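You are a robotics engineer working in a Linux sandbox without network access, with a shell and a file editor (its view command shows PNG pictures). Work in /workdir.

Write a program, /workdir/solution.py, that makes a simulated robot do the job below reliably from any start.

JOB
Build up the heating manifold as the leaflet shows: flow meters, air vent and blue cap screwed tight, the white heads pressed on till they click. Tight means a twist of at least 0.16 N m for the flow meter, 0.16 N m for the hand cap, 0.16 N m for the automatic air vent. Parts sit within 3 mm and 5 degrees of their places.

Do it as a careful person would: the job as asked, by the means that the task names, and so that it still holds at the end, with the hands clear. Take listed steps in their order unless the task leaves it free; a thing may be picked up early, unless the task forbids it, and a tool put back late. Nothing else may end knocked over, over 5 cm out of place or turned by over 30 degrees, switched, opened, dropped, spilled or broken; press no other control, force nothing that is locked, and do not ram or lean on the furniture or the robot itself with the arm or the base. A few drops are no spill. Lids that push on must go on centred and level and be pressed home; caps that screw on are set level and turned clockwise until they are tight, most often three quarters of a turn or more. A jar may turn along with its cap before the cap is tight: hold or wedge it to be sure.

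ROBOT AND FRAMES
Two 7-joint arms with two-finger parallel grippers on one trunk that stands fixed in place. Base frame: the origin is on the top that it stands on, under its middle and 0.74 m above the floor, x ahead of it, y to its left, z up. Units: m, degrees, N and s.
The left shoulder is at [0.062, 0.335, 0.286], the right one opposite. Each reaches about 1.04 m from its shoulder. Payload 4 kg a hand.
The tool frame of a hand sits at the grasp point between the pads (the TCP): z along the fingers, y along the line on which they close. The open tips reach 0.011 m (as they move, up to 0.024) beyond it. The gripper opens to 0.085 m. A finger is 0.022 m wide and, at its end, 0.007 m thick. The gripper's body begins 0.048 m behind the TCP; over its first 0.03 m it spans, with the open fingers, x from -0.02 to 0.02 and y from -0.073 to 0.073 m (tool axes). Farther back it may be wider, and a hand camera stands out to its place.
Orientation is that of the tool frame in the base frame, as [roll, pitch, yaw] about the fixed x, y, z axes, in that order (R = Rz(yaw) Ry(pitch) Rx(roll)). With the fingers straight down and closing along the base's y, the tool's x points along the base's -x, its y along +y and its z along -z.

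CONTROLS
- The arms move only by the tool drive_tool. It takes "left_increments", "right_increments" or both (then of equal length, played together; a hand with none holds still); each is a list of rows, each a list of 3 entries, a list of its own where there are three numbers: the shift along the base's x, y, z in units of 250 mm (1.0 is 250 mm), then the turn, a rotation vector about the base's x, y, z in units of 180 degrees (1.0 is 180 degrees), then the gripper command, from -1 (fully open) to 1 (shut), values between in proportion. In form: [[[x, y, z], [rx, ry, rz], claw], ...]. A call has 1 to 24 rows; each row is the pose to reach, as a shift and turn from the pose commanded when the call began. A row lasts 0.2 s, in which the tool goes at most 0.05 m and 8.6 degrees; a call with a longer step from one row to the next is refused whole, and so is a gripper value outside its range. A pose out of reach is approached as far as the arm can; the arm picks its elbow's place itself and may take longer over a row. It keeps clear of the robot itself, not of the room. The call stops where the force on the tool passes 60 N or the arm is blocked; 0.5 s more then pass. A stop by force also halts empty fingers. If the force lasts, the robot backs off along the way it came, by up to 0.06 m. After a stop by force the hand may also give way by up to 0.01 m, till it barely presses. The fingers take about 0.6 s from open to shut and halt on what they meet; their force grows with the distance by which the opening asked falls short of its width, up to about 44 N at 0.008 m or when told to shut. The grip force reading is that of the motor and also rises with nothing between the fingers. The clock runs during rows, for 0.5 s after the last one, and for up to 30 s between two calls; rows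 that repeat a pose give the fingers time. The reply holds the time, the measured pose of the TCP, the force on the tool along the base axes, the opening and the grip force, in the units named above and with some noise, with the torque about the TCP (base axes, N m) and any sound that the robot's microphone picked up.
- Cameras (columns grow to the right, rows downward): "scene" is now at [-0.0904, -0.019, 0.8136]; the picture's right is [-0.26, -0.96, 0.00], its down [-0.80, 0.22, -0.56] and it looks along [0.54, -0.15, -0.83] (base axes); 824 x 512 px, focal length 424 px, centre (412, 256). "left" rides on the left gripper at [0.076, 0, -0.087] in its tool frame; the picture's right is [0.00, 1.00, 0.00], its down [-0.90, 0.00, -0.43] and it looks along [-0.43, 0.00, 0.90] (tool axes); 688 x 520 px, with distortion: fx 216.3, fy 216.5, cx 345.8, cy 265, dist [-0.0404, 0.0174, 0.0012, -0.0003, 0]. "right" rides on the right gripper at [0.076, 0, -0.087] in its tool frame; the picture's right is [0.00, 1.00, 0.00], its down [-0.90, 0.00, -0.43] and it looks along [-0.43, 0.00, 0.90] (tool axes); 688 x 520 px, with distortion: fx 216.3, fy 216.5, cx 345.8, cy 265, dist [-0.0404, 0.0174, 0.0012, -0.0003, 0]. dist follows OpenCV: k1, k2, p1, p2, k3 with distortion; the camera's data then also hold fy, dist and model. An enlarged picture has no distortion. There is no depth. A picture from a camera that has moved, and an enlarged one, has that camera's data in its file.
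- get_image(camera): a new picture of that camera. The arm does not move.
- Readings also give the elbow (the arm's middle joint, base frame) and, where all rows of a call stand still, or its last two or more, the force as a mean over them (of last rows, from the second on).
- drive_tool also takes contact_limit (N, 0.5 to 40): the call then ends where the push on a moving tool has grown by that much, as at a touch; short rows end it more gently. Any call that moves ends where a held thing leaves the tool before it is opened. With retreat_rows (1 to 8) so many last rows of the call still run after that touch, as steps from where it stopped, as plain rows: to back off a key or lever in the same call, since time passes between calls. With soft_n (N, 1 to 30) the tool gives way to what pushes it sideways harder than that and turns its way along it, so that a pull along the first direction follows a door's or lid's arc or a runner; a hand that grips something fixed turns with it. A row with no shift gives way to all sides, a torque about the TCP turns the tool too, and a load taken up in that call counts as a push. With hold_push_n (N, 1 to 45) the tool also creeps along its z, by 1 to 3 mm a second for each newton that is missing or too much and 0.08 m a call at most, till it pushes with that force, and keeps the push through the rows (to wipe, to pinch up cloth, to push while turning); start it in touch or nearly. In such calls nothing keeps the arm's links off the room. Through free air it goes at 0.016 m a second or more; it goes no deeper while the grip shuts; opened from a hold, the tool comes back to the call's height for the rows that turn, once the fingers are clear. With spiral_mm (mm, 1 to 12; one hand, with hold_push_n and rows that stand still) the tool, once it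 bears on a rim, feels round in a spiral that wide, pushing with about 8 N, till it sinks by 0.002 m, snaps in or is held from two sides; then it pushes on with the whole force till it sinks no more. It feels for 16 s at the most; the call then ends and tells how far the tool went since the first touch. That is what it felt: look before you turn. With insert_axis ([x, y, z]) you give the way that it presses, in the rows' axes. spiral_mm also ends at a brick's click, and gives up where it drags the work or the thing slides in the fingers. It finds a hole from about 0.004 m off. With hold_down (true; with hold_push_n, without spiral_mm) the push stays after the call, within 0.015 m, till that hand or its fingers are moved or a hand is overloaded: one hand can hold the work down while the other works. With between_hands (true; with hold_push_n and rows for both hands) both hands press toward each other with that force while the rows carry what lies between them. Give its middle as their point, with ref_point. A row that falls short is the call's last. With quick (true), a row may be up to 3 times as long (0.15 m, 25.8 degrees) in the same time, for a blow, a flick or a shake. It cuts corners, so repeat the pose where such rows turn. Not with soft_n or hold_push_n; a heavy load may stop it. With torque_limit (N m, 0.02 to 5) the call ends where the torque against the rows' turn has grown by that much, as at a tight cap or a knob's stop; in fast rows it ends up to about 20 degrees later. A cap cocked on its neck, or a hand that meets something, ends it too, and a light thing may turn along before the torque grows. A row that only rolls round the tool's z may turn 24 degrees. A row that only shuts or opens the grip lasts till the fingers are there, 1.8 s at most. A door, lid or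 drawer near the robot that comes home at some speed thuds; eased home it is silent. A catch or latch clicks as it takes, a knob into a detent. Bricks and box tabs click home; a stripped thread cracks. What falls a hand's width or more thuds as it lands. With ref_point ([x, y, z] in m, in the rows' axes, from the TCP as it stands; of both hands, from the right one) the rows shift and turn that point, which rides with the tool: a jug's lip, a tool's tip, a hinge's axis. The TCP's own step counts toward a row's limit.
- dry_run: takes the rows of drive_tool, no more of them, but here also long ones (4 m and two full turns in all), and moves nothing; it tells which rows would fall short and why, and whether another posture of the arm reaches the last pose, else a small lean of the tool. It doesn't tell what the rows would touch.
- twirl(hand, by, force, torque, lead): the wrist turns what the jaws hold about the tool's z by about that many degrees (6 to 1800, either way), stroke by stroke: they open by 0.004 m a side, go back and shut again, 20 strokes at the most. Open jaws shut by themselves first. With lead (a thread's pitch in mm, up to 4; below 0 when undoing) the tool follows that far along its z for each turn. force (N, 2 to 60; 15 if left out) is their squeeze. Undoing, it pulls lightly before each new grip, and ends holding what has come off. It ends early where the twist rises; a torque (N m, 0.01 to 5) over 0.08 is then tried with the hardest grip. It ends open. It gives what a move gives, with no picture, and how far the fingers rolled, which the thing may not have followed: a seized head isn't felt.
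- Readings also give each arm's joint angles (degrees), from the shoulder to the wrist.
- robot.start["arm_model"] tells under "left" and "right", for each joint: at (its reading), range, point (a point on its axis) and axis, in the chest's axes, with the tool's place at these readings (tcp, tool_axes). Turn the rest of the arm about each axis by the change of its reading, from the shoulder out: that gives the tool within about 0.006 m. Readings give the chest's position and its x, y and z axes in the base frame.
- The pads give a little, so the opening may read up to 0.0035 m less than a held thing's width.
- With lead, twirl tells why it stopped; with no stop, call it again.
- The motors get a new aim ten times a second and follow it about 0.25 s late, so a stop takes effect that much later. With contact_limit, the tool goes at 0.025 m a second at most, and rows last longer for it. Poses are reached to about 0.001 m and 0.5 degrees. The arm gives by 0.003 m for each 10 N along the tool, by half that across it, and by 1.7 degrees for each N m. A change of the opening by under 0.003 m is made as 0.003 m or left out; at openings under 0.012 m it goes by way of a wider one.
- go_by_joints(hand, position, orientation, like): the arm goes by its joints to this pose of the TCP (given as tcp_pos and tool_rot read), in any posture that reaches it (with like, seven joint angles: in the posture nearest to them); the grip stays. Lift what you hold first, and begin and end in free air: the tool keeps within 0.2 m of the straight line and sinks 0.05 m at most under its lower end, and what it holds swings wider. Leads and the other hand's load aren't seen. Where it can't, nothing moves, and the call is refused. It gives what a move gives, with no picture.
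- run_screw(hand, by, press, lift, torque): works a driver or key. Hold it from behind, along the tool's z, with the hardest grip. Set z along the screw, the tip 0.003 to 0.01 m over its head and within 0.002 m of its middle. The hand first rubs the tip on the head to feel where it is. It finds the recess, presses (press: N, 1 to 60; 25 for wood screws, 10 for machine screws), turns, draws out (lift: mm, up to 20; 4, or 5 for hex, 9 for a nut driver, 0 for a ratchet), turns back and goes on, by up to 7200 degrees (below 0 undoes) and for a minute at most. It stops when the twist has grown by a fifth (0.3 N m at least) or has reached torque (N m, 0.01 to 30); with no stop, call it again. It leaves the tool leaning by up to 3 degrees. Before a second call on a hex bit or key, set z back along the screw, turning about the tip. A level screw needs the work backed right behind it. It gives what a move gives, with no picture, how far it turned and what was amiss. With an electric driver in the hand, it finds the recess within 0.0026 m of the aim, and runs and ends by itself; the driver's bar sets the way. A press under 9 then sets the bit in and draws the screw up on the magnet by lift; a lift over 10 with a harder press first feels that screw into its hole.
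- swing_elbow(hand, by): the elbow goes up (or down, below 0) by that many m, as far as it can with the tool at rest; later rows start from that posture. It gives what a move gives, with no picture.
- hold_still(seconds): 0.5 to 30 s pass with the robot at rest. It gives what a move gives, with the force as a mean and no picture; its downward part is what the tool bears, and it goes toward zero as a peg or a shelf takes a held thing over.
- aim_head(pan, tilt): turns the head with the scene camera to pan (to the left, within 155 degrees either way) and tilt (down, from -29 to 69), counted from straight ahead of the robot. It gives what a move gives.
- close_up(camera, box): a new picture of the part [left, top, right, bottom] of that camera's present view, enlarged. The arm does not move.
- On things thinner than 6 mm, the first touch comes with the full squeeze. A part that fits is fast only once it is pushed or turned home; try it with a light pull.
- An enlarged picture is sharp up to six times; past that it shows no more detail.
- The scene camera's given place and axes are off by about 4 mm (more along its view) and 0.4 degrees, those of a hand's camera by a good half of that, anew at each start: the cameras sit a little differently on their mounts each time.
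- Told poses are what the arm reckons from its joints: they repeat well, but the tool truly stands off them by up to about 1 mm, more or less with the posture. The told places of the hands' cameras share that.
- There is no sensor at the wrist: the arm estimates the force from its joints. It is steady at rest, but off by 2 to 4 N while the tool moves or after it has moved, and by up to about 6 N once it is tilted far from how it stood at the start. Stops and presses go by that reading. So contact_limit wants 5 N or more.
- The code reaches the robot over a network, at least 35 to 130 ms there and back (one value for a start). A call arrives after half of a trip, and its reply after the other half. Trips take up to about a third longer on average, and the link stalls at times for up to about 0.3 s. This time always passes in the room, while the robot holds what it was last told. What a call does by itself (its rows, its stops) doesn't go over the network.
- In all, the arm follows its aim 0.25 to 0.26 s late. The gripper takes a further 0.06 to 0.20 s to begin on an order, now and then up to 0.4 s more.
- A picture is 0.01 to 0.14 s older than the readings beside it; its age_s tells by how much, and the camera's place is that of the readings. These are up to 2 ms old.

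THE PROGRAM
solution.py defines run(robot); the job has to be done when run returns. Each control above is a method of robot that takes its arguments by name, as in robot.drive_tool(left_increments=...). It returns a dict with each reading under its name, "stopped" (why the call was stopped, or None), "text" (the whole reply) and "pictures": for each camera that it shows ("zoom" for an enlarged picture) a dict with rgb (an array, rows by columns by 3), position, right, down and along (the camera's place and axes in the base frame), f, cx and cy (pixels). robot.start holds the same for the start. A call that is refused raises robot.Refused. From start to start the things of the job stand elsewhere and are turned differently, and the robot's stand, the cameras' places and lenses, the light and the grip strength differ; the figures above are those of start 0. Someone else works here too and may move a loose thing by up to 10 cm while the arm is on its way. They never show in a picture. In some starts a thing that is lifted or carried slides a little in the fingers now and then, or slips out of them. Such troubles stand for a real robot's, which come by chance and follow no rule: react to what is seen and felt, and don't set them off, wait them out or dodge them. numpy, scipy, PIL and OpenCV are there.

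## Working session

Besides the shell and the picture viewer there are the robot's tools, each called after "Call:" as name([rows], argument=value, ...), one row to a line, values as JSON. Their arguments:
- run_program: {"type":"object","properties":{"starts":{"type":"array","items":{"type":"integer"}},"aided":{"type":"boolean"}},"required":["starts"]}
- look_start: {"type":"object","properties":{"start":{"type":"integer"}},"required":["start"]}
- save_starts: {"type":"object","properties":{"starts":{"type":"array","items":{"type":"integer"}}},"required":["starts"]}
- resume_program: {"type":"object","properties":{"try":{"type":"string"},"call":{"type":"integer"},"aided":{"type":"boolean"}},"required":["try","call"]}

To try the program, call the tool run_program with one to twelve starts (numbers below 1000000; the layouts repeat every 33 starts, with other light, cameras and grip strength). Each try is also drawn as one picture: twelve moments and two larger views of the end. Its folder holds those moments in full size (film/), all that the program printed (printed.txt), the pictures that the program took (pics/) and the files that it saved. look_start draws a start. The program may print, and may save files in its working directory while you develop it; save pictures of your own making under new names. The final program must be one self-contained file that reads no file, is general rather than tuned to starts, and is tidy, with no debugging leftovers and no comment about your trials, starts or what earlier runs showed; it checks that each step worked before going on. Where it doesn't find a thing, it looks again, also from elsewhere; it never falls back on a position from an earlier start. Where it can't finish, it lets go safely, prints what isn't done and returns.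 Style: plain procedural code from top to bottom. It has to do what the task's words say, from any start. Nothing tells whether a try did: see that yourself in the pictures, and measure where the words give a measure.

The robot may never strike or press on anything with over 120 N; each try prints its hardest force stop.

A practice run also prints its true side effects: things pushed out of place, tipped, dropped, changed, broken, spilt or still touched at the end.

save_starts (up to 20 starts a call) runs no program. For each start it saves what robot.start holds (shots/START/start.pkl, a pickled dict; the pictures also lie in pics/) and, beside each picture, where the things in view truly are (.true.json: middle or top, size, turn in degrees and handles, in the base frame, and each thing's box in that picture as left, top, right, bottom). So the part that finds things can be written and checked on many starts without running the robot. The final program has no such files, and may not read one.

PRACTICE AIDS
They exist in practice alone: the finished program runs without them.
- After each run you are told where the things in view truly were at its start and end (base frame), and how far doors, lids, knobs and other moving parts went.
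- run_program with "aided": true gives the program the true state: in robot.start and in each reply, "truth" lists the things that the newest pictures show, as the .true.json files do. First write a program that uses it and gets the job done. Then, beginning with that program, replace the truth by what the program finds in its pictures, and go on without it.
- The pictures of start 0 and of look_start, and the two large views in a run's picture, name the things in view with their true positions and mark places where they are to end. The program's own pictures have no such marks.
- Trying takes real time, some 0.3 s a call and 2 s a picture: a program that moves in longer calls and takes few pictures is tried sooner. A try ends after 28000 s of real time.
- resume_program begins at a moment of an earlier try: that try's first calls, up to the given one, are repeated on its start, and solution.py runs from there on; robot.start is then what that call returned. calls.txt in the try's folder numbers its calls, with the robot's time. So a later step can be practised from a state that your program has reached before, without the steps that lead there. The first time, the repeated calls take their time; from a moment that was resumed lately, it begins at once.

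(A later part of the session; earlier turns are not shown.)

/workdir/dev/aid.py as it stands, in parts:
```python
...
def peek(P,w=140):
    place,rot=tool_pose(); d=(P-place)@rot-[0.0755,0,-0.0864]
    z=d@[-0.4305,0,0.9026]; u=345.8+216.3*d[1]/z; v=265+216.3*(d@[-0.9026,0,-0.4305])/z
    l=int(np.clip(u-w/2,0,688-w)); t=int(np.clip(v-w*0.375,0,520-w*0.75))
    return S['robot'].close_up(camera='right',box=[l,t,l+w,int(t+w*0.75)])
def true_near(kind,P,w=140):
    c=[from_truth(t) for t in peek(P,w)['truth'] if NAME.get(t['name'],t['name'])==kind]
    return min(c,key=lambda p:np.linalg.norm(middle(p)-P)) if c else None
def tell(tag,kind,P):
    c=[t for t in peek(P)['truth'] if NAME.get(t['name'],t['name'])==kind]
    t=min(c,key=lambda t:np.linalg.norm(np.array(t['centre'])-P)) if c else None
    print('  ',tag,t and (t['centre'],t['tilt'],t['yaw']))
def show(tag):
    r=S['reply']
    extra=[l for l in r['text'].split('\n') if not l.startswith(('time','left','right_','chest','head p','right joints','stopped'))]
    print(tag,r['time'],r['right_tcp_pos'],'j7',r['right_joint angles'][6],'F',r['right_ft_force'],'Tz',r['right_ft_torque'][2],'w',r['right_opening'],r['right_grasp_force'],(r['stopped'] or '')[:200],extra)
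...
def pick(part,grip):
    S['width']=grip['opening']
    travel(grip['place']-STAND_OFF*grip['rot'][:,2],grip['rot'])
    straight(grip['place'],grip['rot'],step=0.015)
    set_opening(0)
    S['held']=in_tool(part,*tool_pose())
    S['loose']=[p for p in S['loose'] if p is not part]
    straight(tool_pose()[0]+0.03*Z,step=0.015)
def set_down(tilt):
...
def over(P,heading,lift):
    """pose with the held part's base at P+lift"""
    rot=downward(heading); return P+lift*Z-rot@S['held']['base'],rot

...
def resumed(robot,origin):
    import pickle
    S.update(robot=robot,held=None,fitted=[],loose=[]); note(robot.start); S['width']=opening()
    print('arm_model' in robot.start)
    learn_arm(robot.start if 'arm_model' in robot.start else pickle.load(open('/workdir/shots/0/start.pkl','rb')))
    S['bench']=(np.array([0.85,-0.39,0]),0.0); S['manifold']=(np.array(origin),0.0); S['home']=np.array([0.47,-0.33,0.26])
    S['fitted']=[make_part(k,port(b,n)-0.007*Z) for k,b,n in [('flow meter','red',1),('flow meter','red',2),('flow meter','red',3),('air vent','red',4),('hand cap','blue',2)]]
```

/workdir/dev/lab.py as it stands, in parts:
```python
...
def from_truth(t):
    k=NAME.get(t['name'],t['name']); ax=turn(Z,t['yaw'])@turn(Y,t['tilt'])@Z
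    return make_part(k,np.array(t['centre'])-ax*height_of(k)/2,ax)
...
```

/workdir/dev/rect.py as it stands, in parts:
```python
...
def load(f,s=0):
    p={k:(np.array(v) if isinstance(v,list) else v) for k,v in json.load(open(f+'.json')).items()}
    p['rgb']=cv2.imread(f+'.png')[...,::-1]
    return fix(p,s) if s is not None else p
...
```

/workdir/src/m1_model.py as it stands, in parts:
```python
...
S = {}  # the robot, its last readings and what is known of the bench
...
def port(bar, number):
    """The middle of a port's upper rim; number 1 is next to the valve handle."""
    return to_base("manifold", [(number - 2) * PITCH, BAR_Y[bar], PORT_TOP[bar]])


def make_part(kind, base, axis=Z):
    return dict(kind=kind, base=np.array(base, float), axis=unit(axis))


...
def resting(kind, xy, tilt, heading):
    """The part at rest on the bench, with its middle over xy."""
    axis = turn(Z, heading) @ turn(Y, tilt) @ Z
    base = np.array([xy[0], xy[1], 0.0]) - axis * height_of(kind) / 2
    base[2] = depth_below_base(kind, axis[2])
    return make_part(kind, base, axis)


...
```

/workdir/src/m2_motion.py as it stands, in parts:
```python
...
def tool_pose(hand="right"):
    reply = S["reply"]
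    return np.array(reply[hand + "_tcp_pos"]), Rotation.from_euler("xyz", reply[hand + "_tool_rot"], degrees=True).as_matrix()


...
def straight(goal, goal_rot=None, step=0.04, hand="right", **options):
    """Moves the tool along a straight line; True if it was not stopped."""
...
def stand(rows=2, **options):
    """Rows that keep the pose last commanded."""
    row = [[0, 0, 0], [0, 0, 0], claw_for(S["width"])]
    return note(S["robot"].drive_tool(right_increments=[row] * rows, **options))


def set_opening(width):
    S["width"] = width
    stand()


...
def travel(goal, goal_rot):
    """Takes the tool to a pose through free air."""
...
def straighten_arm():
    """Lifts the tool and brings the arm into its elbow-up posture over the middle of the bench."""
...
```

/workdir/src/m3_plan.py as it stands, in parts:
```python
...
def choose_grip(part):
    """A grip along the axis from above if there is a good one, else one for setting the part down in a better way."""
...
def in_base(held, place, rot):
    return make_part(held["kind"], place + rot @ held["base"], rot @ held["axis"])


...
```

```bash
cd /workdir; cat src/m3_plan.py src/m4_see.py src/m5_parts.py
```

```text
# ---------------------------------------------------------------- choosing grips and places

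STAND_OFF = 0.06


def width_of(kind):
    return 2 * KINDS[kind]["band"][2] * MM


def pad_places(kind, slant, tilts):
    """Places for the middle of the pads' tip edge on a part that is gripped at a slant to its axis.

    They lie in the plane of a pad: height along the part's axis and offset toward the hand. The pads stay
    above the bench while the part rests at any of the tilts. Returns the places and a cost for each.
    """
    low, high, radius = KINDS[kind]["band"]
    along = -np.array([np.cos(np.radians(slant)), np.sin(np.radians(slant))])
    side = np.array([along[1], -along[0]])

    def rate(tips):
        line = np.stack([np.arange(low, high, 0.5), np.zeros(2 * (high - low))], 1) - tips[:, None]
        bearing = np.sum((np.abs(line @ side) < 9) & (line @ along < -1.5) & (line @ along > -30), 1) / 2
        offset = tips - [(low + high) / 2, 0]
        cost = (1 - bearing / min(high - low, 18)).clip(0) * 2 + 0.02 * np.abs(offset @ side) + 0.06 * np.abs(offset @ along - 10)
        cost[bearing < 4] = np.inf
        for tilt in tilts:
            up = np.array([np.cos(np.radians(tilt)), np.sin(np.radians(tilt))])
            cost[tips @ up - 11 * abs(side @ up) + depth_below_base(kind, up[0]) / MM < 2] = np.inf
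        behind = np.maximum((tips - [height_of(kind) / MM, 0]) @ along, tips @ along) + radius * abs(along[1])
        return np.where(behind > 62, np.inf, cost)  # the part would touch the palm

    if slant == 0:
        tips = np.array([(KINDS[kind]["tips"] + less, 0.0) for less in (0, 2.5, 5)])
        return tips * MM, np.where(np.isinf(rate(tips)), np.inf, [0, 1, 2.5])
    tips = np.array([(h, v) for h in np.arange(low - 12, high + 12, 0.5) for v in np.arange(-16, 5, 0.5)])
    tips = tips[np.argmin(rate(tips))] + np.array([shift * side - less * along for less in (0, 2.5, 5, 7.5) for shift in (0, -5, 5)])
    return tips * MM, rate(tips)


def grip_candidates(part, set_down_tilt):
    """Tool places, tool axes and costs of grips across a part's band.

    With set_down_tilt they allow setting it down at that tilt; with None they come along its axis.
    """
    kind, axis = part["kind"], part["axis"]
    tilt = angle_between(axis, Z)
    upper = unit(Z - axis * axis[2]) if 15 < tilt < 165 else across_axis(axis)[0]
    shut = hand_spheres(width_of(kind))
    found = []
    for slant in [0] if set_down_tilt is None else range(0, 181, 10):
        if abs(tilt - slant) > 61 or set_down_tilt is not None and abs(set_down_tilt - slant) > 71:
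            continue
        tips, costs = pad_places(kind, slant, [tilt] + ([] if set_down_tilt is None else [set_down_tilt]))
        for outward in turn(axis, np.arange(0, 360, 12.0)) @ upper:
            along = -np.cos(np.radians(slant)) * axis - np.sin(np.radians(slant)) * outward
            closing = np.cross(axis, outward)
            if along[2] > -0.48 or abs(closing[2]) > 0.6:
                continue
            places = part["base"] + tips @ [axis, outward] - tip_reach(width_of(kind)) * along
            for rot in (tool_axes(closing, along), tool_axes(-closing, along))[:1 + (slant > 0)]:
                cost = costs + angle_between(along, -Z) / 60 + 3 * abs(closing[2])
                if set_down_tilt is not None:
                    up = np.cos(np.radians(set_down_tilt)) * axis + np.sin(np.radians(set_down_tilt)) * outward
                    lowest = (places - part["base"]) @ up + np.min((shut[:, :3] @ rot.T @ up - shut[:, 3])[shut[:, 3] > 0])
                    cost = cost + (abs(set_down_tilt - slant) / 55) ** 2
                    cost[lowest + depth_below_base(kind, up @ axis) < 0.006] = np.inf
                found += [(c, p, rot) for c, p in zip(cost, places) if np.isfinite(c)]
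    found.sort(key=lambda f: f[0])
    return [np.array(column) for column in zip(*found)] if found else [np.zeros(0)] * 3


def posture_cost(places, rots, offsets):
    """How awkward the arm stands at these poses and at the offsets from them; inf where it can't."""
    joints, room = inverse(np.vstack([places] + [places + o for o in offsets]), np.vstack([rots] * (1 + len(offsets))))
    joints, room = joints[:len(places)], room.reshape(-1, len(places)).min(0)
    cost = np.maximum(0, 25 - room) / 15 + np.abs(joints[:, 6]) / 300
    return np.where((room > 3) & (forearm_clearance(joints) > 0.005), cost, np.inf)


def best_grip(part, set_down_tilt, obstacles, worst=14.0):
    """The cheapest free grip on a resting part, or None."""
    costs, all_places, all_rots = grip_candidates(part, set_down_tilt)
    width, best = width_of(part["kind"]), None
    for first in range(0, len(costs), 150):
        if costs[first] > worst:
            break
        batch = slice(first, first + 150)
        margins = clearance(all_places[batch], all_rots[batch], hand_spheres(width + 0.002), obstacles, 0.008)
        keep = first + np.flatnonzero(margins > MM)
        if not len(keep):
            continue
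        places, rots = all_places[keep], all_rots[keep]
        back = -STAND_OFF * rots[:, :, 2]
        cost = costs[keep] + posture_cost(places, rots, [back]) + np.maximum(0, 0.009 - margins[keep - first]) / 0.004
        for gap, penalty in ((0.007, 0.0), (0.004, 0.6), (0.002, 1.8)):
            live = np.flatnonzero(cost + penalty < worst)
            if not len(live):
                break
            spheres = hand_spheres(width + 2 * gap)
            margin = np.min([clearance((places + share * back)[live], rots[live], spheres, obstacles, 0.008)
                             for share in (0, 0.25, 0.6, 1)], 0)
            total = np.where(margin > MM, cost[live] + penalty + np.maximum(0, 0.009 - margin) / 0.003, np.inf)
            i = np.argmin(total)
            if total[i] < worst:
                worst = total[i]
                best = dict(place=places[live[i]], rot=rots[live[i]], opening=width + 2 * gap, cost=worst,
                            margin=margin[i], set_down_tilt=set_down_tilt)
    return best


def choose_grip(part):
    """A grip along the axis from above if there is a good one, else one for setting the part down in a better way."""
    obstacles, grips = others(part), []
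    if angle_between(part["axis"], Z) < 15:
        grips.append((0, best_grip(part, None, obstacles)))
    for extra, tilt in ((3.5, 0), (6.5, KINDS[part["kind"]]["lying"])):
        worst = min([extra + 14] + [e + g["cost"] for e, g in grips if g])
        if worst > extra and (tilt == 0 or angle_between(part["axis"], Z) > 15):
            grips.append((extra, best_grip(part, tilt, obstacles, worst - extra)))
    grips = [(extra + grip["cost"], grip) for extra, grip in grips if grip]
    return min(grips, key=lambda g: g[0])[1] if grips else None


def in_tool(part, place, rot):
    return make_part(part["kind"], (part["base"] - place) @ rot, part["axis"] @ rot)


def in_base(held, place, rot):
    return make_part(held["kind"], place + rot @ held["base"], rot @ held["axis"])


def free_spots(near):
    """Roomy places on the bench, away from its edges, where the hand can come straight down; best first."""
    local = np.array([(x, y, 0.02) for x in np.arange(0.05 - BENCH_LENGTH, -0.08, 0.015) for y in np.arange(0.045, 0.33, 0.015)])
    spots = to_base("bench", local)
    room = np.min([free_distance(spots + [0, 0, rise], others()) for rise in (-0.012, 0.0, 0.04)], 0)
    reach = np.linalg.norm((spots - S["arm"]["point"][1])[:, :2], axis=1)
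    cost = np.maximum(0, 0.065 - room) / 0.01 + np.linalg.norm(spots - near, axis=1) / 0.15
    cost += np.maximum(0, np.abs(reach - 0.48) - 0.1) / 0.05 + np.maximum(0, 0.08 - local[:, 1]) / 0.03
    chosen = []
    for i in np.argsort(cost):
        if room[i] > 0.03 and 0.29 < reach[i] < 0.68 and all(np.linalg.norm(spots[i] - c) > 0.04 for c in chosen):
            chosen.append(spots[i])
    return chosen[:7]


def choose_set_down(held, tilt, near):
    """A tool pose that leaves the held part at rest at that tilt, so that it can be taken again in a better way."""
    kind = held["kind"]
    in_hand = tool_axes(unit(Y - held["axis"] * held["axis"][1]), held["axis"])
    options = []
    for rank, spot in enumerate(free_spots(near)):
        for heading in np.arange(0, 360, 20.0):
            goal = resting(kind, spot, tilt, heading)
            for flip in (1, -1)[:1 + (tilt > 0)]:
                rot = tool_axes(flip * turn(Z, heading) @ Y, goal["axis"]) @ in_hand.T
                if rot[2, 2] < -0.25:
                    options.append(dict(place=goal["base"] - rot @ held["base"], rot=rot, part=goal, cost=0.25 * rank))
    if not options:
        return None
    places, rots = np.array([o["place"] for o in options]), np.array([o["rot"] for o in options])
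    back = -STAND_OFF * rots[:, :, 2]
    spheres = hand_spheres(width_of(kind) + 0.016)
    margin = np.min([clearance(places + share * back, rots, spheres, others(), 0.012) for share in (0, 0.5, 1)], 0)
    cost = np.array([o["cost"] for o in options]) + posture_cost(places, rots, [back, 0.04 * Z])
    cost = np.where(margin > 0.003, cost + np.maximum(0, 0.012 - margin) / 0.004, np.inf)
    best, worst = None, np.inf
    for i in np.argsort(cost)[:25]:
        if not cost[i] < worst:
            break
        after = best_grip(options[i]["part"], None if tilt == 0 else 0, others(), 4.0)
        total = cost[i] + (max(0, after["cost"] - (1.0 if tilt == 0 else 2.5)) if after else 6)
        if total < worst:
            best, worst = options[i], total
    return best


# ---------------------------------------------------------------- pictures

CAMERA_PLACE = np.array([0.0755, 0, -0.0864])  # in the tool frame, as told
CAMERA_AXES = np.array([[0, 1, 0], [-0.9026, 0, -0.4305], [-0.4305, 0, 0.9026]]).T


def camera_over(target, height, heading, aside=0.0):
    """The upright tool pose that has the camera at that height over the target, or beyond it by aside."""
    rot = downward(heading)
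    return np.asarray(target) + height * Z + rot @ (aside * X - CAMERA_PLACE), rot


def snap(box):
    """An enlarged picture of that box of the hand camera's view."""
    picture = S["robot"].close_up(camera="right", box=[int(v) for v in box])["pictures"]["zoom"]
    axes = np.array([picture["right"], picture["down"], picture["along"]]).T
    return dict(rgb=picture["rgb"], told_place=np.array(picture["position"]), told_axes=axes,
                f=picture["f"], centre=np.array([picture["cx"], picture["cy"]]), tool=tool_pose(), opening=opening())


def snap_points(points, margin=0.0):
    """An enlarged picture that holds those points and a margin around them."""
    place, rot = tool_pose()
    lens = S["robot"].start["pictures"]["right"]
    seen = ((np.atleast_2d(points) - place) @ rot - CAMERA_PLACE) @ CAMERA_AXES
    depth = np.maximum(seen[:, 2:], 0.03)
    pixels = lens["f"] * seen[:, :2] / depth + [lens["cx"], lens["cy"]]
    pad = lens["f"] * margin / depth + 4
    low, high = (pixels - pad).min(0), (pixels + pad).max(0)
    width = np.clip(max(high[0] - low[0], (high[1] - low[1]) / 0.75), 116, 688) // 4 * 4
    size = np.array([width, width * 0.75])
    corner = np.clip((low + high - size) / 2, 0, np.array([688, 520]) - size).astype(int)
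    return snap([*corner, *(corner + size)])


def camera_of(picture, mount=None):
    """The camera's true place and axes. The mount holds its shift in mm and its turn in degrees."""
    mount = S["mount"] if mount is None else mount
    axes = picture["told_axes"]
    return picture["told_place"] + axes @ mount[:3] * MM, axes @ Rotation.from_rotvec(mount[3:], degrees=True).as_matrix()


def settle_camera(picture):
    picture["place"], picture["axes"] = camera_of(picture)
    return picture


def project(picture, points):
    seen = (points - picture["place"]) @ picture["axes"]
    return picture["f"] * seen[..., :2] / np.maximum(seen[..., 2:], 0.01) + picture["centre"]


def unproject(picture, pixels, height):
    """The points at that height which lie behind those pixels."""
    rays = np.concatenate([(pixels - picture["centre"]) / picture["f"], np.ones(np.shape(pixels)[:-1] + (1,))], -1)
    rays = rays @ picture["axes"].T
    return picture["place"] + rays * (height - picture["place"][2]) / np.minimum(rays[..., 2:], -1e-3)


def sample(image, pixels):
    return map_coordinates(image, [pixels[..., 1], pixels[..., 0]], order=1, mode="nearest")


# ---------------------------------------------------------------- the manifold, the camera's mount and the bench

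BORES = [(bar, number) for bar in BAR_Y for number in (1, 2, 3)]
BORE_RADIUS, BORE_EDGE_DEPTH = 0.00865, 0.002


def bore_edge(picture, centre):
    """Pixels on the edge of the dark bore that is expected near that point, or None."""
    red = cv2.GaussianBlur(picture["rgb"][..., 0].astype(np.float32), (0, 0), 1.0)
    t = np.radians(np.arange(0, 360, 10))[:, None]
    outward = np.cos(t) * X + np.sin(t) * Y
    shifts = np.array([(x, y, 0) for x in range(-9, 10) for y in range(-9, 10)]) * MM
    inner, outer = (sample(red, project(picture, centre + shifts[:, None] + r * outward)) for r in (0.0068, 0.0105))
    centre = centre + shifts[np.argmax(np.mean(np.log(outer + 10) - np.log(inner + 10), 1))]
    radii = np.arange(6.5, 10.6, 0.05) * MM
    pixels = project(picture, centre + radii[:, None] * outward[:, None])
    if pixels.min() < 1 or (pixels > np.array(red.shape[::-1]) - 2).any():
        return None
    profile = sample(red, pixels)
    if np.median(profile[:, -1]) < 1.8 * np.median(profile[:, 0]):
        return None
    return pixels[np.arange(len(t)), np.gradient(profile, axis=1).argmax(1)]


def fit_mount(pictures):
    """Fits the camera's mount and the manifold's pose to the bores in the pictures. Returns the misfit."""
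    origin, yaw = S["manifold"]
    edges = [(picture, bore, bore_edge(picture, port(*bore) - BORE_EDGE_DEPTH * Z)) for picture in pictures for bore in BORES]
    edges = [edge for edge in edges if edge[2] is not None]
    if len(edges) < 15:
        return np.inf

    def misfit(x):
        S["mount"], S["manifold"] = x[:6], (origin + [x[6] * MM, x[7] * MM, 0], yaw + x[8])
        for picture in pictures:
            settle_camera(picture)
        errors = []
        for picture, bore, pixels in edges:
            centre = port(*bore) - BORE_EDGE_DEPTH * Z
            errors.append((np.linalg.norm(unproject(picture, pixels, centre[2]) - centre, axis=1) - BORE_RADIUS) / MM - x[9])
        return np.concatenate(errors + [x[3:6] * 0.8] * 4)  # the mount is turned by a fraction of a degree at most

    fit = least_squares(misfit, np.r_[S["mount"], 0, 0, 0, 0], loss="soft_l1", f_scale=0.15)
    return np.median(np.abs(misfit(fit.x))) * MM


# ---------------------------------------------------------------- drawing what is expected

CIRCLE = np.array([(np.cos(t), np.sin(t)) for t in np.radians(np.arange(0, 360, 15))])


def fill(canvas, pixels, value):
    cv2.fillConvexPoly(canvas, cv2.convexHull(np.round(np.clip(pixels, -4000, 4000) * 16).astype(np.int32)), value, shift=4)


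def draw_part(canvas, picture, part):
    """Paints the colours that a part should show in that picture."""
    stack = KINDS[part["kind"]]["stack"]
    sizes = np.array(stack)[:, :3] * MM
    circle = CIRCLE @ across_axis(part["axis"])
    rims = part["base"] + sizes[:, :2, None, None] * part["axis"] + sizes[:, 2, None, None, None] * circle
    pixels = project(picture, rims)
    eye = (picture["place"] - part["base"]) @ part["axis"]
    below = [i for i in range(len(stack)) if sizes[i, 1] <= eye]
    above = [i for i in range(len(stack)) if sizes[i, 0] >= eye]
    level = [i for i in range(len(stack)) if sizes[i, 0] < eye < sizes[i, 1]]
    for i in below + above[::-1] + level:
        fill(canvas, pixels[i].reshape(-1, 2), stack[i][3])
```

```bash
cd /workdir; cat dev/aid.py dev/mk.sh dev/lab.py dev/t_plan.py dev/mont.py; tail -60 solution.py
```

```text
# ---- development only: perception by truth
NAME={'automatic air vent':'air vent','dial thermometer':'thermometer'}
def log(*a): print(*a)
def from_truth(t):
    k=NAME.get(t['name'],t['name']); ax=turn(Z,t['yaw'])@turn(Y,t['tilt'])@Z
    return make_part(k,np.array(t['centre'])-ax*height_of(k)/2,ax)
def scene_truth():
    T={}; c=S['robot'].start['pictures']['scene']
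    for P in to_base('manifold',[(x,y,0) for x in(-0.2,0,0.2) for y in(-0.02,-0.18)]):
        d=P-c['position']; u=c['cx']+c['f']*(d@c['right'])/(d@c['along']); v=c['cy']+c['f']*(d@c['down'])/(d@c['along'])
        r=S['robot'].close_up(camera='scene',box=[int(u-55),int(v-55),int(u+55),int(v+55)])
        for t in r['truth']: T[(t['name'],tuple(t['centre']))]=t
    return [from_truth(t) for t in T.values() if NAME.get(t['name'],t['name']) in KINDS]
def peek(P,w=140):
    place,rot=tool_pose(); d=(P-place)@rot-[0.0755,0,-0.0864]
    z=d@[-0.4305,0,0.9026]; u=345.8+216.3*d[1]/z; v=265+216.3*(d@[-0.9026,0,-0.4305])/z
    l=int(np.clip(u-w/2,0,688-w)); t=int(np.clip(v-w*0.375,0,520-w*0.75))
    return S['robot'].close_up(camera='right',box=[l,t,l+w,int(t+w*0.75)])
def true_near(kind,P,w=140):
    c=[from_truth(t) for t in peek(P,w)['truth'] if NAME.get(t['name'],t['name'])==kind]
    return min(c,key=lambda p:np.linalg.norm(middle(p)-P)) if c else None
def tell(tag,kind,P):
    c=[t for t in peek(P)['truth'] if NAME.get(t['name'],t['name'])==kind]
    t=min(c,key=lambda t:np.linalg.norm(np.array(t['centre'])-P)) if c else None
    print('  ',tag,t and (t['centre'],t['tilt'],t['yaw']))
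def show(tag):
    r=S['reply']
    extra=[l for l in r['text'].split('\n') if not l.startswith(('time','left','right_','chest','head p','right joints','stopped'))]
    print(tag,r['time'],r['right_tcp_pos'],'j7',r['right_joint angles'][6],'F',r['right_ft_force'],'Tz',r['right_ft_torque'][2],'w',r['right_opening'],r['right_grasp_force'],(r['stopped'] or '')[:200],extra)
def begin(robot,origin=None,park=True):
    S.update(robot=robot,held=None,width=0.085,fitted=[]); note(robot.start)
    import pickle
    st=robot.start if 'arm_model' in robot.start else pickle.load(open('/workdir/shots/0/start.pkl','rb'))
    learn_arm(st)
    m=[t for t in robot.start['truth'] if t['name']=='heating manifold'][0]
    o=np.array([*m['centre'][:2],0])-turn(Z,m['yaw'])@X*0.006
    d=np.round((o[:2]-[0.518,-0.12])/0.05)*0.05
    S['bench']=(np.array([0.850+d[0],-0.390+d[1],0]),0.0)
    S['manifold']=(np.array(origin) if origin else o,m['yaw'])
    S['home']=np.array([0.47,-0.33,0.26])
    park_left_arm(); h=S['home']; S['home']=np.array([0.40,-0.56,0.3]); straighten_arm(); S['home']=h
    S['loose']=scene_truth()
    S['loose']+=[make_part('hand cap',(0.7065,-0.196,0)),make_part('air vent',(0.6635,-0.3665,0.017),(-0.0197,0.0445,0))]
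def pick(part,grip):
    S['width']=grip['opening']
    travel(grip['place']-STAND_OFF*grip['rot'][:,2],grip['rot'])
    straight(grip['place'],grip['rot'],step=0.015)
    set_opening(0)
    S['held']=in_tool(part,*tool_pose())
    S['loose']=[p for p in S['loose'] if p is not part]
    straight(tool_pose()[0]+0.03*Z,step=0.015)
def set_down(tilt):
    held=S['held']
    o=choose_set_down(held,tilt,tool_pose()[0])
    travel(o['place']+0.03*Z,o['rot'])
    straight(o['place']+0.004*Z,o['rot'],step=0.015)
    straight(o['place']-0.001*Z,o['rot'],step=0.002,contact_limit=6)
    w=2*KINDS[held['kind']]['band'][2]*MM
    set_opening(w+0.016); S['held']=None
    straight(tool_pose()[0]-STAND_OFF*o['rot'][:,2],step=0.02)
    p=true_near(held['kind'],middle(o['part'])) or o['part']
    print('   set',held['kind'],tilt,'err',((middle(p)-middle(o['part']))*1e3).round(1),round(angle_between(p['axis'],o['part']['axis'])))
    if tilt: p=make_part(p['kind'],middle(p)-o['part']['axis']*height_of(p['kind'])/2,o['part']['axis'])
    S['loose'].append(p); return p
def fetch(kind,part=None):
    part=part or min([p for p in S['loose'] if p['kind']==kind],key=lambda p:np.linalg.norm(middle(p)-S['home']))
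    for _ in range(4):
        g=choose_grip(part); pick(part,g)
        if g['set_down_tilt'] is None: return
        part=set_down(g['set_down_tilt'])
def over(P,heading,lift):
    """pose with the held part's base at P+lift"""
    rot=downward(heading); return P+lift*Z-rot@S['held']['base'],rot

def press_flush(P,force=40):
    set_opening(0)
    T=P+tip_reach(0)*Z
    straight(T+0.013*Z)
    straight(T,step=0.002,contact_limit=8)
    for i in range(3):
        stand(8,hold_push_n=force+2.5*i)
        if tool_pose()[0][2]<T[2]+0.001: break
        show('press')
    straight(T+0.05*Z)
def bushes(kind='seat bush',bar='red',top=0):
    for k in (1,2,3):
        fetch(kind); P=port(bar,k)
        travel(*over(P,0,0.02)); straight(*over(P,0,0.003),step=0.01)
        straight(*over(P,0,-0.008),step=0.002,contact_limit=15)
        set_opening(0.026); S['held']=None
        straight(tool_pose()[0]+0.02*Z); press_flush(P+top*Z); tell(kind,kind,P)
def twirl(**kw):
    note(S['robot'].twirl(hand='right',**kw)); show('twirl')

def screw(kind,P,heading=0):
    fetch(kind)
    travel(*over(P,heading,0.02)); straight(*over(P,heading,0.003),step=0.01)
    straight(*over(P,heading,-0.010),step=0.001,contact_limit=6); tell('touch',kind,P)
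    h=in_base(S['held'],*tool_pose()); print('base z',h['base'].round(4))
    if kind=='flow meter':
        set_opening(0.038); straight(tool_pose()[0]+0.005*Z)
    for i in range(3):
        twirl(by=1800,force=15,torque=0.25,lead=1.5); tell('tw',kind,P)
        if S['reply']['stopped']: break
    S['held']=None; S['width']=opening(); S['fitted'].append(make_part(kind,P-0.007*Z))
    straight(tool_pose()[0]+0.07*Z)
def resumed(robot,origin):
    import pickle
    S.update(robot=robot,held=None,fitted=[],loose=[]); note(robot.start); S['width']=opening()
    print('arm_model' in robot.start)
    learn_arm(robot.start if 'arm_model' in robot.start else pickle.load(open('/workdir/shots/0/start.pkl','rb')))
    S['bench']=(np.array([0.85,-0.39,0]),0.0); S['manifold']=(np.array(origin),0.0); S['home']=np.array([0.47,-0.33,0.26])
    S['fitted']=[make_part(k,port(b,n)-0.007*Z) for k,b,n in [('flow meter','red',1),('flow meter','red',2),('flow meter','red',3),('air vent','red',4),('hand cap','blue',2)]]
#!/bin/bash
cd /workdir; cat src/m1_model.py src/m2_motion.py src/m3_plan.py src/m4_see.py dev/aid.py - > solution.py
import pickle,sys,time,glob
for m in sorted(glob.glob('/workdir/src/m[1-8]*.py')): exec(open(m).read())
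NAME={'automatic air vent':'air vent','dial thermometer':'thermometer'}
STARTS=[34,40,42,55,57,60,61,65,38,47,50,54]
def log(*a): print(*a)
def from_truth(t):
    k=NAME.get(t['name'],t['name']); ax=turn(Z,t['yaw'])@turn(Y,t['tilt'])@Z
    return make_part(k,np.array(t['centre'])-ax*height_of(k)/2,ax)
def data(s,cal=True):
    D=pickle.load(open(f'/workdir/runs/020_start{s}/data.pkl','rb'))
    S.update(bench=D['bench'],manifold=D['manifold'],mount=np.zeros(6),fitted=[],loose=[],held=None)
    D['parts']=[from_truth(t) for t in D['truth'] if NAME.get(t['name'],t['name']) in KINDS]
    if cal: S['mount'],S['manifold']=pickle.load(open('/workdir/dev/cal2.pkl','rb'))[s]
    for p in D['over']+D['cal']+D['survey']: settle_camera(p)
    return D
def tile(ims,cols):
    H=max(i.shape[0] for i in ims);W=max(i.shape[1] for i in ims)
    ims=[cv2.copyMakeBorder(np.ascontiguousarray(i),0,H-i.shape[0]+2,0,W-i.shape[1]+2,0) for i in ims]
    while len(ims)%cols: ims.append(ims[0]*0)
    return np.vstack([np.hstack(ims[i:i+cols]) for i in range(0,len(ims),cols)])
import pickle,json,sys,time,glob
for m in ['m1_model','m2_motion','m3_plan']: exec(open(f'/workdir/src/{m}.py').read())
NAME={'automatic air vent':'air vent','dial thermometer':'thermometer'}
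SHIFT={1:(0,0),7:(0,0),9:(0,-50),22:(0,0),24:(-50,0),27:(0,-100),28:(50,-100),32:(0,0)}
def from_truth(t):
    k=NAME.get(t['name'],t['name']); ax=turn(Z,t['yaw'])@turn(Y,t['tilt'])@Z
    return make_part(k,np.array(t['centre'])-ax*height_of(k)/2,ax)
def setup(s):
    st=pickle.load(open(f'/workdir/shots/{s}/start.pkl','rb')); learn_arm(st)
    T={}
    for f in glob.glob(f'/workdir/shots/{s}/pics/*.true.json'):
        for t in json.load(open(f))['things']: T[(t['name'],tuple(t['centre']))]=t
    m=[t for t in T.values() if t['name']=='heating manifold'][0]
    S['manifold']=(np.array([*m['centre'][:2],0])-turn(Z,m['yaw'])@X*0.006,m['yaw'])
    d=np.array(SHIFT[s%33])*MM if s%33 in SHIFT else S['manifold'][0][:2]-[0.518,-0.12]
    S['bench']=(np.array([0.850+d[0],-0.390+d[1],0]),0.0)
    S['loose']=[from_truth(t) for t in T.values() if NAME.get(t['name'],t['name']) in KINDS]; S['fitted']=[]
    return st
if __name__=='__main__':
  order=list(KINDS)
  for s in range(int(sys.argv[1]),int(sys.argv[2])):
    setup(s); out=[]; t0=time.time()
    for p in sorted(S['loose'],key=lambda p:order.index(p['kind'])):
        txt=''; p0=p
        for step in range(5):
            g=choose_grip(p)
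            if not g: txt+=' FAIL'+str((from_base('bench',middle(p))*1e3).round()[:2])+'%.0f/%.0f'%(angle_between(p['axis'],Z),np.degrees(np.arctan2(*p['axis'][1::-1]))); break
            if g['margin']<0.004: txt+='(m%.0f g%.0f)'%(g['margin']*1e3,(g['opening']-width_of(p['kind']))*500)
            if g['set_down_tilt'] is None: break
            S['loose']=[q for q in S['loose'] if q is not p]
            o=choose_set_down(in_tool(p,g['place'],g['rot']),g['set_down_tilt'],middle(p))
            if not o: txt+=' NOSET'; break
            txt+='U' if g['set_down_tilt']==0 else 'L'
            p=o['part']; S['loose'].append(p)
        if txt: out.append(p['kind'][-4:]+':'+txt)
        S['loose']=[q for q in S['loose'] if q is not p]
    print(s,'%.0fs'%(time.time()-t0),' '.join(out),flush=True)
import sys,cv2,numpy as np
# mont.py out cols scale rot files...
out,cols,sc,rot=sys.argv[1],int(sys.argv[2]),float(sys.argv[3]),int(sys.argv[4])
ims=[]
for f in sys.argv[5:]:
    im=cv2.imread(f)
    if rot: im=cv2.rotate(im,cv2.ROTATE_180)
    W,H=int(688*sc),int(520*sc)
    k=min(W/im.shape[1],H/im.shape[0])
    im=cv2.resize(im,None,fx=k,fy=k,interpolation=cv2.INTER_AREA if k<1 else cv2.INTER_CUBIC)
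    o=np.zeros((H,W,3),np.uint8); o[:im.shape[0],:im.shape[1]]=im[:H,:W]
    cv2.putText(o,f.split('/')[-1][:-4],(3,16),0,0.55,(0,255,255),1,cv2.LINE_AA)
    ims.append(o)
while len(ims)%cols: ims.append(ims[0]*0)
cv2.imwrite(out,np.vstack([np.hstack(ims[i:i+cols]) for i in range(0,len(ims),cols)]))
        fetch(kind); P=port(bar,k)
        travel(*over(P,0,0.02)); straight(*over(P,0,0.003),step=0.01)
        straight(*over(P,0,-0.008),step=0.002,contact_limit=15)
        set_opening(0.026); S['held']=None
        straight(tool_pose()[0]+0.02*Z); press_flush(P+top*Z); tell(kind,kind,P)
def twirl(**kw):
    note(S['robot'].twirl(hand='right',**kw)); show('twirl')

def screw(kind,P,heading=0):
    fetch(kind)
    travel(*over(P,heading,0.02)); straight(*over(P,heading,0.003),step=0.01)
    straight(*over(P,heading,-0.010),step=0.001,contact_limit=6); tell('touch',kind,P)
    h=in_base(S['held'],*tool_pose()); print('base z',h['base'].round(4))
    if kind=='flow meter':
        set_opening(0.038); straight(tool_pose()[0]+0.005*Z)
    for i in range(3):
        twirl(by=1800,force=15,torque=0.25,lead=1.5); tell('tw',kind,P)
        if S['reply']['stopped']: break
    S['held']=None; S['width']=opening(); S['fitted'].append(make_part(kind,P-0.007*Z))
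    straight(tool_pose()[0]+0.07*Z)
def resumed(robot,origin):
    import pickle
    S.update(robot=robot,held=None,fitted=[],loose=[]); note(robot.start); S['width']=opening()
    print('arm_model' in robot.start)
    learn_arm(robot.start if 'arm_model' in robot.start else pickle.load(open('/workdir/shots/0/start.pkl','rb')))
    S['bench']=(np.array([0.85,-0.39,0]),0.0); S['manifold']=(np.array(origin),0.0); S['home']=np.array([0.47,-0.33,0.26])
    S['fitted']=[make_part(k,port(b,n)-0.007*Z) for k,b,n in [('flow meter','red',1),('flow meter','red',2),('flow meter','red',3),('air vent','red',4),('hand cap','blue',2)]]
import pickle
SHIFT={(514,-134):(0,0),(502,-131):(0,0),(502,-185):(0,-50),(576,-126):(0,0),(441,-128):(-50,0),(514,-235):(0,-100),(561,-221):(50,-100),(494,-128):(0,0)}
def run(robot):
    S.update(robot=robot,held=None,width=0.085,fitted=[],loose=[]); note(robot.start); learn_arm(robot.start)
    m=[t for t in robot.start['truth'] if t['name']=='heating manifold'][0]
    o=np.array([*m['centre'][:2],0])-turn(Z,m['yaw'])@X*0.006
    key=tuple(int(v) for v in (o[:2]*1e3).round())
    d=np.array(SHIFT[key])*MM if key in SHIFT else np.round((o[:2]-[0.518,-0.12])/0.05)*0.05
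    S['bench']=(np.array([0.850+d[0],-0.390+d[1],0]),0.0); S['manifold']=(o,m['yaw'])
    S['home']=np.array([0.50,-0.30,0.30]); D=dict(bench=S['bench'],manifold=S['manifold'],truth=robot.start['truth'])
    park_left_arm(); straighten_arm(); set_opening(0)
    travel(*camera_over((0.54,-0.22,0),0.47,70))
    D['over']=[snap([60,0,628,426])]
    travel(*camera_over((0.60,-0.27,0),0.44,0))
    D['over'].append(snap([100,0,588,366]))
    holes=np.array([port(b,n) for b in BAR_Y for n in (1,2,3)]); c=holes.mean(0); D['cal']=[]
    for heading,h in [(-120,0.2),(-50,0.29),(20,0.16),(90,0.29),(160,0.2)]:
        try: travel(*camera_over(c,h,heading,0.02))
        except Failed as e: print(heading,e); continue
        D['cal'].append(snap_points(holes,0.02))
    D['survey']=[]
    for x,y in [(-0.5,0.30),(-0.36,0.28),(-0.2,0.28),(-0.07,0.28),(-0.07,0.08),(-0.2,0.08),(-0.36,0.08),(-0.5,0.10)]:
        P=to_base('bench',(x,y,0)); ok=False
        rad=np.degrees(np.arctan2(P[1]+0.335,P[0]-0.062))
        for dh,back in [(0,0),(0,.03),(-90,0),(90,0),(0,.06),(0,.09),(150,0)]:
            try:
                p,R=camera_over(P,0.30,rad+dh,-back)
                if clearance(p,R,hand_spheres(0),[])[0]<0.02: continue
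                travel(p,R); ok=True; break
            except Failed as e: pass
        if ok: D['survey'].append(snap([172,32,516,290]))
        else: print('no view',x,y)
    pickle.dump(D,open('data.pkl','wb'))
```

View /workdir/start0/pics/000_scene.png

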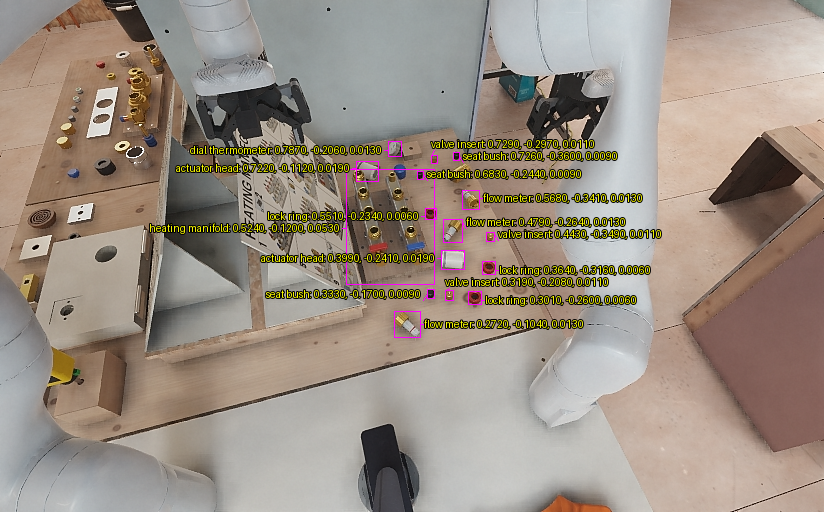

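```bash
cd /workdir; tail -30 runs/017_start0/printed.txt; echo; cat runs/019_start0/printed.txt | tail -30; python3 - <<'E'
import pickle,json,glob
from collections import Counter
for s in range(33):
    T={}
    for f in glob.glob(f'/workdir/shots/{s}/pics/*.true.json'):
        for t in json.load(open(f))['things']: T[(t['name'],tuple(t['centre']))]=t
    print(s,[(t['name'][:6],t['tilt'],round(t['centre'][2]*1e3)) for t in T.values() if 'therm' in t['name'] or 'head' in t['name'] or 'vent' in t['name'] or 'cap' in t['name']])
E
```

```text
   ring ([0.46, -0.081, 0.123], 0, 142.0)
ring 576.1 [0.5175, -0.0814, 0.1436] j7 47.9 F [0.1, -1.4, 9.2] Tz -0.14 w 0.028 43.7  []
   ring ([0.518, -0.081, 0.123], 0, 40.0)
[ 0.51837577 -0.080671    0.11730149]
ring 578.3 [0.5175, -0.0814, 0.1436] j7 47.9 F [-1.9, -2.8, 16.1] Tz -0.12 w 0.028 43.9  []
   ring ([0.518, -0.081, 0.123], 0, 40.0)
   ring ([0.518, -0.081, 0.123], 0, 40.0)
   set lock ring 0 err [-0.  0.  0.] 0
ring 611.8 [0.5754, -0.0805, 0.1438] j7 52.4 F [-0.9, 1.1, 8.3] Tz -0.33 w 0.0276 43.8  []
   ring ([0.576, -0.08, 0.123], 0, 143.0)
[ 0.5760173  -0.08017881  0.11730159]
ring 614.0 [0.5755, -0.0805, 0.1438] j7 52.4 F [-3.0, 0.0, 14.8] Tz -0.32 w 0.0276 43.9  []
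   ring ([0.576, -0.08, 0.123], 0, 143.0)
   ring ([0.576, -0.081, 0.123], 0, 143.0)
   set air vent 0 err [0. 0. 0.] 0
   touch None
base z [ 0.6328 -0.0803  0.104 ]
twirl 714.1 [0.6336, -0.0803, 0.1511] j7 -158.2 F [1.3, -0.4, -1.3] Tz 0.02 w 0.0504 0.0  ['fingers rolled: 870.0', 'strokes: 6']
   tw None
twirl 750.4 [0.6333, -0.0805, 0.1507] j7 -18.1 F [0.6, -0.4, 1.2] Tz -0.19 w 0.0504 0.1 the twist at the wrist rose to the torque asked for ['fingers rolled: 193.0', 'strokes: 4']
   tw None
   valve insert ([0.459, -0.161, 0.073], 0, 59.0)
   valve insert ([0.517, -0.161, 0.073], 0, -173.0)
   valve insert ([0.575, -0.161, 0.073], 0, -36.0)
   touch None
base z [ 0.5198 -0.1607  0.0783]
twirl 888.5 [0.5163, -0.1605, 0.1099] j7 -174.9 F [1.9, -0.6, 0.2] Tz -0.1 w 0.0472 0.0  ['fingers rolled: 910.0', 'strokes: 6']
   tw None
twirl 915.0 [0.5167, -0.1597, 0.1089] j7 -113.5 F [1.1, -0.4, -0.2] Tz -0.14 w 0.0463 0.1 the twist at the wrist rose to the torque asked for ['fingers rolled: 144.0', 'strokes: 3']
   tw None

True
   set actuator head 90 err [ 2.  1. -0.] 91
   set actuator head 0 err [-0.  0.  0.] 180
Traceback (most recent call last):
  File "solution.py", line 714, in run
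    fetch('actuator head',[p for p in S['loose'] if p['kind']=='actuator head'][0]); P=port('blue',k)
    ~~~~~^^^^^^^^^^^^^^^^^^^^^^^^^^^^^^^^^^^^^^^^^^^^^^^^^^^^^^^^^^^^^^^^^^^^^^^^^^
  File "solution.py", line 664, in fetch
    part=set_down(g['set_down_tilt'])
  File "solution.py", line 649, in set_down
    travel(o['place']+0.03*Z,o['rot'])
    ~~~~~~^^^^^^^^^^^^^^^^^^^^^^^^^^^^
  File "solution.py", line 385, in travel
    raise Failed("the " + had["kind"] + " slipped out")
<run_path>.Failed: the actuator head slipped out
0 [('dial t', 50, 13), ('actuat', 90, 19), ('actuat', 90, 19)]
1 [('dial t', 0, 16), ('actuat', 90, 19), ('actuat', 90, 19), ('hand c', 0, 14)]
2 [('dial t', 0, 16), ('actuat', 90, 19), ('actuat', 90, 19)]
3 [('dial t', 0, 16), ('actuat', 90, 19), ('actuat', 90, 19)]
4 [('dial t', 0, 16), ('actuat', 90, 19), ('actuat', 90, 19)]
5 [('dial t', 0, 16), ('actuat', 90, 19), ('actuat', 0, 24)]
6 [('dial t', 0, 16), ('actuat', 90, 19), ('actuat', 90, 19)]
7 [('dial t', 0, 16), ('actuat', 0, 24), ('actuat', 90, 19)]
8 [('dial t', 0, 16), ('actuat', 90, 19), ('actuat', 90, 19)]
9 [('dial t', 0, 16), ('actuat', 90, 19), ('actuat', 90, 19)]
10 [('dial t', 0, 16), ('actuat', 90, 19), ('actuat', 90, 19)]
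11 [('dial t', 0, 16), ('actuat', 90, 19), ('actuat', 90, 19)]
12 [('dial t', 0, 16), ('actuat', 90, 19), ('actuat', 90, 19)]
13 [('dial t', 0, 16), ('actuat', 90, 19), ('actuat', 90, 19)]
14 [('dial t', 0, 16), ('actuat', 90, 19), ('actuat', 90, 19)]
15 [('dial t', 0, 16), ('actuat', 90, 19), ('actuat', 90, 19), ('hand c', 0, 14)]
16 [('dial t', 0, 16), ('actuat', 90, 19), ('actuat', 90, 19)]
17 [('dial t', 0, 16), ('actuat', 90, 19), ('actuat', 90, 19)]
18 [('dial t', 0, 16), ('actuat', 90, 19), ('actuat', 90, 19), ('hand c', 0, 14)]
19 [('dial t', 0, 16), ('actuat', 90, 19), ('actuat', 90, 19)]
20 [('dial t', 0, 16), ('actuat', 90, 19), ('actuat', 90, 19)]
21 [('dial t', 0, 16), ('actuat', 90, 19), ('actuat', 90, 19), ('hand c', 0, 14)]
22 [('dial t', 0, 16), ('actuat', 90, 19), ('actuat', 90, 19)]
23 [('dial t', 0, 16), ('actuat', 90, 19), ('actuat', 90, 19)]
24 [('dial t', 0, 16), ('actuat', 90, 19), ('actuat', 90, 19)]
25 [('dial t', 0, 16), ('actuat', 90, 19), ('actuat', 90, 19)]
26 [('dial t', 0, 16), ('actuat', 90, 19), ('actuat', 90, 19)]
27 [('dial t', 0, 16), ('actuat', 90, 19), ('actuat', 90, 19)]
28 [('dial t', 0, 16), ('actuat', 90, 19), ('actuat', 90, 19)]
29 [('dial t', 0, 16), ('actuat', 90, 19), ('actuat', 90, 19)]
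30 [('dial t', 0, 16), ('actuat', 90, 19), ('actuat', 90, 19)]
31 [('dial t', 0, 16), ('actuat', 90, 19), ('actuat', 90, 19)]
32 [('dial t', 0, 16), ('actuat', 90, 19), ('actuat', 90, 19)]
```

```bash
cd /workdir; grep -n "head" shots/0/pics/000_scene.true.json | head; python3 -c "
import json
for t in json.load(open('/workdir/shots/0/pics/000_scene.true.json'))['things']:
    if 'head' in t['name'] or 'therm' in t['name']: print(t)"
dev/mk.sh <<'E'
def robust_fetch(part):
    for _ in range(6):
        try:
            g=choose_grip(part); pick(part,g)
            if g['set_down_tilt'] is None: return
            part=set_down(g['set_down_tilt'])
        except Failed as e:
            print('fail',e); P=tool_pose()[0]*[1,1,0]
            straighten_arm(); part=true_near(part['kind'],P,400); print(part); S['loose'].append(part)
def run(robot):
    resumed(robot,(0.5172,-0.1213,0))
    heads=[resting('actuator head',(0.399,-0.241),90,-100),resting('actuator head',(0.722,-0.112),90,0)]
    t=[t for t in peek(np.array([0.399,-0.241,0.02]),400)['truth'] if 'head' in t['name']]; print(t)
    T=[from_truth(t) for t in json.load(open('/workdir/shots/0/pics/000_scene.true.json'))['things'] if 'head' in t['name'] or 'therm' in t['name']]
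    for p in T:
        if p['kind']=='actuator head' and p['axis'][1]>0: p.update(make_part(p['kind'],p['base']+p['axis']*0.048,-p['axis']))
    S['loose']=T
    h=min([p for p in T if p['kind']=='actuator head'],key=lambda p:p['base'][0])
    robust_fetch(h); P=port('blue',1)
    travel(*over(P,0,0.03)); straight(*over(P,0,0.008),step=0.01)
    straight(*over(P,0,-0.012),step=0.001,contact_limit=6); show('touch'); tell('touch','actuator head',P)
    print(in_base(S['held'],*tool_pose())['base'])
    for f in (10,15,20,25,30,35,40):
        stand(5,hold_push_n=f); show('push %d'%f); tell('p','actuator head',P)
        print(in_base(S['held'],*tool_pose())['base'])
    set_opening(0.052); S['held']=None; straight(tool_pose()[0]+0.06*Z); tell('end','actuator head',P)
import json
E
```

```text
1:{"time_s": 0.0, "things": [{"name": "heating manifold", "centre": [0.524, -0.12, 0.053], "size": [0.256, 0.156, 0.106], "yaw": 0.0, "tilt": 0, "foot_top_z": [0.0, 0.106], "box": [346, 169, 434, 284]}, {"name": "seat bush", "centre": [0.683, -0.244, 0.009], "size": [0.016, 0.016, 0.017], "yaw": 21.0, "tilt": 0, "foot_top_z": [0.0, 0.017], "box": [417, 171, 423, 179]}, {"name": "lock ring", "centre": [0.301, -0.26, 0.006], "size": [0.027, 0.027, 0.012], "yaw": 93.0, "tilt": 0, "foot_top_z": [0.0, 0.012], "box": [468, 291, 481, 304]}, {"name": "valve insert", "centre": [0.319, -0.208, 0.011], "size": [0.016, 0.016, 0.022], "yaw": -141.0, "tilt": 0, "foot_top_z": [0.0, 0.022], "box": [445, 290, 453, 300]}, {"name": "seat bush", "centre": [0.333, -0.17, 0.009], "size": [0.016, 0.016, 0.017], "yaw": 144.0, "tilt": 0, "foot_top_z": [0.0, 0.017], "box": [427, 289, 434, 298]}, {"name": "lock ring", "centre": [0.364, -0.316, 0.006], "size": [0.027, 0.027, 0.012], "yaw": 46.0, "tilt": 0, "foot_top_z":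 [0.0, 0.012], "box": [482, 261, 495, 274]}, {"name": "valve insert", "centre": [0.443, -0.349, 0.011], "size": [0.016, 0.016, 0.022], "yaw": 58.0, "tilt": 0, "foot_top_z": [0.0, 0.022], "box": [486, 232, 494, 241]}, {"name": "seat bush", "centre": [0.726, -0.36, 0.009], "size": [0.016, 0.016, 0.017], "yaw": -56.0, "tilt": 0, "foot_top_z": [0.0, 0.017], "box": [453, 152, 459, 160]}, {"name": "lock ring", "centre": [0.551, -0.234, 0.006], "size": [0.027, 0.027, 0.012], "yaw": 4.0, "tilt": 0, "foot_top_z": [0.0, 0.012], "box": [425, 208, 436, 219]}, {"name": "valve insert", "centre": [0.729, -0.297, 0.011], "size": [0.016, 0.016, 0.022], "yaw": -27.0, "tilt": 0, "foot_top_z": [0.0, 0.022], "box": [431, 155, 437, 163]}, {"name": "dial thermometer", "centre": [0.787, -0.206, 0.013], "size": [0.04, 0.04, 0.031], "yaw": -10.0, "tilt": 50, "foot_top_z": [-0.015, 0.041], "box": [388, 141, 401, 156]}, {"name": "flow meter", "centre": [0.479, -0.264, 0.013], "size": [0.03, 0.03, 0.054], "yaw": 131.0, "tilt": 101, "foot_top_z": [-0.007, 0.033], "box": [443, 219, 462, 242]}, {"name": "flow meter", "centre": [0.272, -0.104, 0.013], "size": [0.03, 0.03, 0.054], "yaw": -146.0, "tilt": 101, "foot_top_z": [-0.007, 0.033], "box": [394, 311, 420, 337]}, {"name": "flow meter", "centre": [0.568, -0.341, 0.013], "size": [0.03, 0.03, 0.054], "yaw": 7.0, "tilt": 101, "foot_top_z": [-0.007, 0.033], "box": [462, 190, 479, 209]}, {"name": "actuator head", "centre": [0.399, -0.241, 0.019], "size": [0.038, 0.038, 0.048], "yaw": 69.0, "tilt": 90, "foot_top_z": [0.0, 0.038], "box": [441, 250, 464, 269]}, {"name": "actuator head", "centre": [0.722, -0.112, 0.019], "size": [0.038, 0.038, 0.048], "yaw": 48.0, "tilt": 90, "foot_top_z": [0.0, 0.038], "box": [356, 161, 378, 181]}]}
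{'name': 'dial thermometer', 'centre': [0.787, -0.206, 0.013], 'size': [0.04, 0.04, 0.031], 'yaw': -10.0, 'tilt': 50, 'foot_top_z': [-0.015, 0.041], 'box': [388, 141, 401, 156]}
{'name': 'actuator head', 'centre': [0.399, -0.241, 0.019], 'size': [0.038, 0.038, 0.048], 'yaw': 69.0, 'tilt': 90, 'foot_top_z': [0.0, 0.038], 'box': [441, 250, 464, 269]}
{'name': 'actuator head', 'centre': [0.722, -0.112, 0.019], 'size': [0.038, 0.038, 0.048], 'yaw': 48.0, 'tilt': 90, 'foot_top_z': [0.0, 0.038], 'box': [356, 161, 378, 181]}
```

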